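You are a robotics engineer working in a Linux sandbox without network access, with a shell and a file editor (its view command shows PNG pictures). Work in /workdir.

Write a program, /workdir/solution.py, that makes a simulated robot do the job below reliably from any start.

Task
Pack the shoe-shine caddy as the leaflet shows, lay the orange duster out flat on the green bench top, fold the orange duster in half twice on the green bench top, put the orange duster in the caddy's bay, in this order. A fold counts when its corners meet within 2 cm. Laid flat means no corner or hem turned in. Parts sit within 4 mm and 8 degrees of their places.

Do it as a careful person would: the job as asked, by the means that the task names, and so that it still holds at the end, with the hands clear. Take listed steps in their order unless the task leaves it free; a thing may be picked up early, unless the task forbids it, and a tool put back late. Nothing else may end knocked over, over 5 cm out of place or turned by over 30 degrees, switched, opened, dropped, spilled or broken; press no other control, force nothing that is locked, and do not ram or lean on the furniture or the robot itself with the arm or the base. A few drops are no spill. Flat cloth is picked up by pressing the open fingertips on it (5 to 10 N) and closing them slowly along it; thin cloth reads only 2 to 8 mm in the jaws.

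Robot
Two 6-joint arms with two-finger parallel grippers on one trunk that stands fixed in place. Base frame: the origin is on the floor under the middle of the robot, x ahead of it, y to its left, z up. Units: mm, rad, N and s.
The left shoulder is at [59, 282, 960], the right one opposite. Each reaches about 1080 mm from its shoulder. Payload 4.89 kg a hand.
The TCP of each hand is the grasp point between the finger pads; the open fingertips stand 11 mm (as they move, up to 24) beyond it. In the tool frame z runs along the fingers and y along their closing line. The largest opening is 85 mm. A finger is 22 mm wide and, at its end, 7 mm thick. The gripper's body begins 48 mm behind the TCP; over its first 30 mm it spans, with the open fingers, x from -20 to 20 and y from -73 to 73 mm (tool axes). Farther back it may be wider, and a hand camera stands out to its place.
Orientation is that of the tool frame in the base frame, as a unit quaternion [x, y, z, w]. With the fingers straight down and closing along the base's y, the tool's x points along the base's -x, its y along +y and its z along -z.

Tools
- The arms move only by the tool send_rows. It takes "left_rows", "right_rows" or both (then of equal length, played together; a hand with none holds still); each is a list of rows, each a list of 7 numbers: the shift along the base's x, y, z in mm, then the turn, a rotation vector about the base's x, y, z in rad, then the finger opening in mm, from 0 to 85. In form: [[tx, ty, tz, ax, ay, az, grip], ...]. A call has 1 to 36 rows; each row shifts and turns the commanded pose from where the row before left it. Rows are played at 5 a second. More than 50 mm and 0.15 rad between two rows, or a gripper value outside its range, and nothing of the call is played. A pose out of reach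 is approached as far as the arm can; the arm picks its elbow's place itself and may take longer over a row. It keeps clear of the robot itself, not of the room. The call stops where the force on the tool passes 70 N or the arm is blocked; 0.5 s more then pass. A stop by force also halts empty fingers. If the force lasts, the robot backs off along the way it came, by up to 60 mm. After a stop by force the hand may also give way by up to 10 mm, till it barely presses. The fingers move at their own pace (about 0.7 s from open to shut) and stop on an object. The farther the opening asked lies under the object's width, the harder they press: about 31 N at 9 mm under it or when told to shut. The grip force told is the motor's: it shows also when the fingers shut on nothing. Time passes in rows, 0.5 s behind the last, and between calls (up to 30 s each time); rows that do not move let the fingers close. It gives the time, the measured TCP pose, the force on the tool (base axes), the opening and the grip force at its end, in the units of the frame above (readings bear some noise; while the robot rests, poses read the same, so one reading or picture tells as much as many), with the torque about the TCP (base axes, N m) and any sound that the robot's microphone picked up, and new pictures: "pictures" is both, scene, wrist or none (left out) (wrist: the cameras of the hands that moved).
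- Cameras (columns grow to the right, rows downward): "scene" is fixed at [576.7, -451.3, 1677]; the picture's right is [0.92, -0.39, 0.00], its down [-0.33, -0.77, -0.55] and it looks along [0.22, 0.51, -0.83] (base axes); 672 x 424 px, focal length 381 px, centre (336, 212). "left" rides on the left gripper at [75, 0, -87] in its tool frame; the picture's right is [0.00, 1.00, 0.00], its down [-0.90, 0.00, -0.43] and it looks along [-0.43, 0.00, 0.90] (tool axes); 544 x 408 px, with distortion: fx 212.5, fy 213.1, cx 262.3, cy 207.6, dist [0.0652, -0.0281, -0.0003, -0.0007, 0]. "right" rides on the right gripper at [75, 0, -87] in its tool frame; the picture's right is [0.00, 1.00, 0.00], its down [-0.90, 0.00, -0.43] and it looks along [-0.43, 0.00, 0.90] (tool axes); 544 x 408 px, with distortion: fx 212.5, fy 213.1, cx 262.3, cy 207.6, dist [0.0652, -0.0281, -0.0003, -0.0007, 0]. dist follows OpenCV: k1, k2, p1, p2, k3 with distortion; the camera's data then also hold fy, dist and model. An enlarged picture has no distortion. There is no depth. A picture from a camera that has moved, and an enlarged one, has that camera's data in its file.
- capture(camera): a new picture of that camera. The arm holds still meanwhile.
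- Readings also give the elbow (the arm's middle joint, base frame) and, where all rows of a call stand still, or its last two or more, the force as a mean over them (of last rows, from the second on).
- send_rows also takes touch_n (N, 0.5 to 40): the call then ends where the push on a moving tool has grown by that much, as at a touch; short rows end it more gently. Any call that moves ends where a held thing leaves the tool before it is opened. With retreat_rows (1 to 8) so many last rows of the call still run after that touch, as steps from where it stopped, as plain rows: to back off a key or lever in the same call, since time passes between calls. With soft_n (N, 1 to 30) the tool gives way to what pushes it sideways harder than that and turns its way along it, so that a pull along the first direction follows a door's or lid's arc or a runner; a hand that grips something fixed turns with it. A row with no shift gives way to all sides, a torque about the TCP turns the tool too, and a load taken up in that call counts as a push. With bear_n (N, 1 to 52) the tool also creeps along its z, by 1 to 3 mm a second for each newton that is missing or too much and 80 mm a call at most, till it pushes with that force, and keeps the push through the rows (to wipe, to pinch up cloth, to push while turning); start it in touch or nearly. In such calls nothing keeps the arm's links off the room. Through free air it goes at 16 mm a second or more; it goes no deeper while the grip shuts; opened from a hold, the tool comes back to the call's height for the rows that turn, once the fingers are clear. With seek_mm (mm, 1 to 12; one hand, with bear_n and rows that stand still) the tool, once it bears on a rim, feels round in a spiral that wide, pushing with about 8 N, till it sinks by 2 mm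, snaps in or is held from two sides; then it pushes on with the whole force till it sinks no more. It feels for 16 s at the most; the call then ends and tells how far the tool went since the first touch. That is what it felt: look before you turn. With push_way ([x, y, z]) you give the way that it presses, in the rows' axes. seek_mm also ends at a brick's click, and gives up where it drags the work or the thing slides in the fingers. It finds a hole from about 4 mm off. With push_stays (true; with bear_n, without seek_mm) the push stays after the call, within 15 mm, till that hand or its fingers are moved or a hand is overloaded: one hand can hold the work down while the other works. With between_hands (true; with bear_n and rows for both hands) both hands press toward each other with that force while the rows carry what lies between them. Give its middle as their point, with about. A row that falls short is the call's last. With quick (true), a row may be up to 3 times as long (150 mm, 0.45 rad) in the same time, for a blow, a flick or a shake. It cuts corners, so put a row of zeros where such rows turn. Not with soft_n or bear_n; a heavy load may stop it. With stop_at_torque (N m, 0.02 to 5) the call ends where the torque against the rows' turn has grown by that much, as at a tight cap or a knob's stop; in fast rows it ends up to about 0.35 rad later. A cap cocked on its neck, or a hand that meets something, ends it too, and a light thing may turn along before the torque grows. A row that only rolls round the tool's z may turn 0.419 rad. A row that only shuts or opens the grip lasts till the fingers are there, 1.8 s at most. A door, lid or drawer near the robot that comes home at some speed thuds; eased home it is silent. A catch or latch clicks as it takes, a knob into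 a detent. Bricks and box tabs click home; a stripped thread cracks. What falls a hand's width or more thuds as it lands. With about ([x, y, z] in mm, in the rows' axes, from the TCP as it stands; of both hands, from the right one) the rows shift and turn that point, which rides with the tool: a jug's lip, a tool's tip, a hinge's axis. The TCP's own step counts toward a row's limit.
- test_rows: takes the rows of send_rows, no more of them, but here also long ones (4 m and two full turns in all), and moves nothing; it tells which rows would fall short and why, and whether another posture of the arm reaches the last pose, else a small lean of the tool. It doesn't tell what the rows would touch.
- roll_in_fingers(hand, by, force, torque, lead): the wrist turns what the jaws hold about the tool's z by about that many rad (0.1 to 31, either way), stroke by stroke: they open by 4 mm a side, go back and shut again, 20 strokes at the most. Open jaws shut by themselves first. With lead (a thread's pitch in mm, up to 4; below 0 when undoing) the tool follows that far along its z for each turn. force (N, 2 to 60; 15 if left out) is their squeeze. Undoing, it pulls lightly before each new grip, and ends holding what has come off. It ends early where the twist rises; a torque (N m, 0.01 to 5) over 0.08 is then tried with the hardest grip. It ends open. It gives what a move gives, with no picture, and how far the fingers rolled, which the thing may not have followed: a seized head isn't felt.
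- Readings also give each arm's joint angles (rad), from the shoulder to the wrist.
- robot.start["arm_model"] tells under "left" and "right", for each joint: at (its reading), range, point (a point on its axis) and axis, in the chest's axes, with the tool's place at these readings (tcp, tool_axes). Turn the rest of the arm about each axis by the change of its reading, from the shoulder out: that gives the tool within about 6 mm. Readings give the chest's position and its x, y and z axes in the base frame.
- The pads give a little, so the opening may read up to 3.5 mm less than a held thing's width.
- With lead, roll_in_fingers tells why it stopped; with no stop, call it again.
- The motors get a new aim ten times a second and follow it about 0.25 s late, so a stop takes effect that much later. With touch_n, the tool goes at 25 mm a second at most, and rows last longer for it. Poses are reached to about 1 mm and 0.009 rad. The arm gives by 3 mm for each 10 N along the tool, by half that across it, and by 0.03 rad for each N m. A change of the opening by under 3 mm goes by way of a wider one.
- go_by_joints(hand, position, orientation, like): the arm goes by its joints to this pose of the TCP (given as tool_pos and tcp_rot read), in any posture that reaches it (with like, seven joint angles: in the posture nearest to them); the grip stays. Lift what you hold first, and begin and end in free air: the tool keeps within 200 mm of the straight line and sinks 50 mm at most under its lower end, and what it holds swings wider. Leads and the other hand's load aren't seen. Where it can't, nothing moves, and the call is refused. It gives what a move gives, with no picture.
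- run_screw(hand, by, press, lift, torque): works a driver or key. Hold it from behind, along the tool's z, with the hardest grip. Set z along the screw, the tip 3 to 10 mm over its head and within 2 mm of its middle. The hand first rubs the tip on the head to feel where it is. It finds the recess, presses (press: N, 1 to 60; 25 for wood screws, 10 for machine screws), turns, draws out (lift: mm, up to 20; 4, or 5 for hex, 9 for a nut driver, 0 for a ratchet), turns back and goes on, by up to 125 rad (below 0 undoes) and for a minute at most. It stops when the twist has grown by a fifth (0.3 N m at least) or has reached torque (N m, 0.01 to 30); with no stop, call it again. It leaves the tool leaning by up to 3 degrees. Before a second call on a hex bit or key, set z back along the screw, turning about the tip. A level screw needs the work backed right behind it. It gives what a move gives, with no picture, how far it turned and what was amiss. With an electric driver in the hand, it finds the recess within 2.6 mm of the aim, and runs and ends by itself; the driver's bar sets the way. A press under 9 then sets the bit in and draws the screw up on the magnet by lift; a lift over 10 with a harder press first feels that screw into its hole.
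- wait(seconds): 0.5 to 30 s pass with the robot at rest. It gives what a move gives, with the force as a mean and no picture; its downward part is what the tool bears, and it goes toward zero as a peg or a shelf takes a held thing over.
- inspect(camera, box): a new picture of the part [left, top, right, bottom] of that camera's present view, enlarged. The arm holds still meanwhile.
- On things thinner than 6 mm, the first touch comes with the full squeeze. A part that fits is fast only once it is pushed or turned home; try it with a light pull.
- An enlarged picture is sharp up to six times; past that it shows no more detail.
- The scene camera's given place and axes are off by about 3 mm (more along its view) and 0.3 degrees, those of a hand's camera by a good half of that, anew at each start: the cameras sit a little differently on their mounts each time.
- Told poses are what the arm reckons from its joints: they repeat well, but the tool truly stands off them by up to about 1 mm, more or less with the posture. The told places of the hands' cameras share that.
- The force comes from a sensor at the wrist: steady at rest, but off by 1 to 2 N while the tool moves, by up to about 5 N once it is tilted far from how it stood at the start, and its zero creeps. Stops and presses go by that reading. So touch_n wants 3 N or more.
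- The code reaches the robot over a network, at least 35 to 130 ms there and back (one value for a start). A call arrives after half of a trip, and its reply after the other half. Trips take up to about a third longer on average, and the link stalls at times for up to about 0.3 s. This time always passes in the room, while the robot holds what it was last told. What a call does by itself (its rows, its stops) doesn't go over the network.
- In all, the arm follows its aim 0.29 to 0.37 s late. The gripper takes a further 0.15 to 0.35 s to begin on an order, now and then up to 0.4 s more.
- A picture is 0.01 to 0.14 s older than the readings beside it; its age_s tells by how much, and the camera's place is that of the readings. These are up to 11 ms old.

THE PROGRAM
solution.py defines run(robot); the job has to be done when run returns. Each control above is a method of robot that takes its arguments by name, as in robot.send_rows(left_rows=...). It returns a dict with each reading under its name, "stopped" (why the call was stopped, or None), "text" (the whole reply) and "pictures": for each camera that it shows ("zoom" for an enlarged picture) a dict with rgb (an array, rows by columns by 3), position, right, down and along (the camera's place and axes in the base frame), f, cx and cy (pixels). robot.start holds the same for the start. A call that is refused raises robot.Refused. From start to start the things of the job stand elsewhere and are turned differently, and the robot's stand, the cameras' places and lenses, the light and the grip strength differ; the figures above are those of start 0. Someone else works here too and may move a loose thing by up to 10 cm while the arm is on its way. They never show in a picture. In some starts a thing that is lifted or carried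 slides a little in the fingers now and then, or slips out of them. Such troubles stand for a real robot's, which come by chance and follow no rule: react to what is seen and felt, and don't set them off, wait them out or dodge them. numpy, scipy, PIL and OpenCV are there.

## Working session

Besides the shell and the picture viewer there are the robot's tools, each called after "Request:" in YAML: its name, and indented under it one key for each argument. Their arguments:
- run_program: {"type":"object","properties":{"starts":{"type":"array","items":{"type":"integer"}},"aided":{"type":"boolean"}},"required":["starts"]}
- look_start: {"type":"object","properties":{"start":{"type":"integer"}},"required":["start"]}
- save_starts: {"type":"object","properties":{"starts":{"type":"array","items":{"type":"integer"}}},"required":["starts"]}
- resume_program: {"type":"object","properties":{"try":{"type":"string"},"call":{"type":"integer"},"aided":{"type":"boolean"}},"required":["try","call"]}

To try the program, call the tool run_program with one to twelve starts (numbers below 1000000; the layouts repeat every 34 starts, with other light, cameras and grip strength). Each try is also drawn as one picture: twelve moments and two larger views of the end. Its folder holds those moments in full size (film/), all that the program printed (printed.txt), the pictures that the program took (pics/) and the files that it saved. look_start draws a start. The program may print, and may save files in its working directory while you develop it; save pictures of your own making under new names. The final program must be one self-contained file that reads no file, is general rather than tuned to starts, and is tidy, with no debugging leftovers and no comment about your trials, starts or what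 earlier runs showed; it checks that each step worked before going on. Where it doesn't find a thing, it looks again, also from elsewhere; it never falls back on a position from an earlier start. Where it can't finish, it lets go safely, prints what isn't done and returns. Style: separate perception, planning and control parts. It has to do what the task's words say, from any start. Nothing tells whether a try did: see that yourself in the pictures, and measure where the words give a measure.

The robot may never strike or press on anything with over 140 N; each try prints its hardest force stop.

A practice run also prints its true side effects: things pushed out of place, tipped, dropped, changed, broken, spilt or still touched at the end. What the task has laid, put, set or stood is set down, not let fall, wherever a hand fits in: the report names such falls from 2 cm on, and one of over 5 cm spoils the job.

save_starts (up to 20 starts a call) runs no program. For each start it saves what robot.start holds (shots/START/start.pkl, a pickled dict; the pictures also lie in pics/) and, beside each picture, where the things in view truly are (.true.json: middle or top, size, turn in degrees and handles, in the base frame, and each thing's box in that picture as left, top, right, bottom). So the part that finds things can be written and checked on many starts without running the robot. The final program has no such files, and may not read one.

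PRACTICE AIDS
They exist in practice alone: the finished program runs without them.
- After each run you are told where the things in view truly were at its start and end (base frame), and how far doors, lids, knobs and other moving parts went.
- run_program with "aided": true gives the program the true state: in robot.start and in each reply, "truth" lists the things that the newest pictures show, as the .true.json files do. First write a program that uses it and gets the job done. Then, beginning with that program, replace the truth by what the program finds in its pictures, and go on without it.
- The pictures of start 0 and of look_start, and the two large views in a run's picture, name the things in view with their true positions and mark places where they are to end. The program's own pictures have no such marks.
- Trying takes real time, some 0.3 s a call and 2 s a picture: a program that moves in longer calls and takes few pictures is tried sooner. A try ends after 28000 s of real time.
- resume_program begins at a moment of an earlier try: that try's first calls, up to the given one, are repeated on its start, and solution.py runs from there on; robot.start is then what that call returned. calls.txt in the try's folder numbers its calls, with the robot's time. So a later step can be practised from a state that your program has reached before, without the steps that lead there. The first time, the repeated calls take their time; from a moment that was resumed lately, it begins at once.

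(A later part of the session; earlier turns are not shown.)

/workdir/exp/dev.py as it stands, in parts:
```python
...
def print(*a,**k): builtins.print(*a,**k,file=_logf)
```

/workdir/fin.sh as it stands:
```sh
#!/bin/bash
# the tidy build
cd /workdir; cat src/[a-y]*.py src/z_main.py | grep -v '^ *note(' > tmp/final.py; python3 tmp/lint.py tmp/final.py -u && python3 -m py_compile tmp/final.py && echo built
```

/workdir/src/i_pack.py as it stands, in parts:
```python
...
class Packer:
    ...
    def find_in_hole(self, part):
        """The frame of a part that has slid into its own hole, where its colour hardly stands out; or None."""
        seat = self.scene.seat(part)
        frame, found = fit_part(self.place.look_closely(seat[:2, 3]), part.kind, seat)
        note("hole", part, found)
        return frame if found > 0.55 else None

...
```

```bash
cd /workdir && cp solution.py tmp/before_tweak.py && sed -i 's/return frame if found > 0.55 else None/return frame if found > 0.49 else None/' src/i_pack.py && ./fin.sh && cp tmp/final.py solution.py && python3 -c "import solution; print('import ok', callable(solution.run))"; echo "--- diff to previous"; diff tmp/before_tweak.py solution.py; echo "--- diff to tested"; diff tmp/tested_114.py solution.py; echo "--- leftovers"; grep -nE "note\(|truth|pickle|np\.load|imread|imwrite|[^_.a-z]open\(" solution.py
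```

```text
unused []
unused methods []
built
import ok True
--- diff to previous
2714c2714
<         return frame if found > 0.55 else None
---
>         return frame if found > 0.49 else None
--- diff to tested
2033,2036c2033,2038
<     The hems that lead from them are turned to face each other."""
<     def paths_for(grips):
<         tips = {hand: pinch.edge + (pinch.taken - 4) * pinch.inward for hand, pinch in pinches.items()}
<         middle, line = (tips["left"] + tips["right"]) / 2, tips["left"] - tips["right"]
---
>     The hems that lead from them are turned to face each other.
>     Hands that are close together may keep to the site's inner side, which both can reach."""
>     tips = {hand: pinch.edge + (pinch.taken - 4) * pinch.inward for hand, pinch in pinches.items()}
>     middle, line = (tips["left"] + tips["right"]) / 2, tips["left"] - tips["right"]
> 
>     def paths_for(site, grips):
2046c2048,2050
<     return best_handling(arms, scene, pinches, paths_for)
---
>     aside = -np.sign(site.middle[1]) * max(DUSTER_SIDE - np.linalg.norm(line), 0) / 2
>     lanes = (site, replace(site, middle=site.point(0, aside, 0)[:2]))
>     return next(filter(None, (best_handling(arms, scene, pinches, partial(paths_for, lane)) for lane in lanes)), None)
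2700a2705,2706
>         if part.frame is None and part.last is not None and np.linalg.norm(part.last - scene.seat(part)[:2, 3]) < 45:
>             part.frame = self.find_in_hole(part)
2703a2710,2715
>     def find_in_hole(self, part):
>         """The frame of a part that has slid into its own hole, where its colour hardly stands out; or None."""
>         seat = self.scene.seat(part)
>         frame, found = fit_part(self.place.look_closely(seat[:2, 3]), part.kind, seat)
>         return frame if found > 0.49 else None
> 
3020c3032
<     TIME_ALLOWED = 8100.0  # real seconds for the whole job; till then, what does not come out well is done over
---
>     TIME_ALLOWED = 25000.0  # real seconds for the whole job; till then, what does not come out well is done over
--- leftovers
1245:    def open(self):
```

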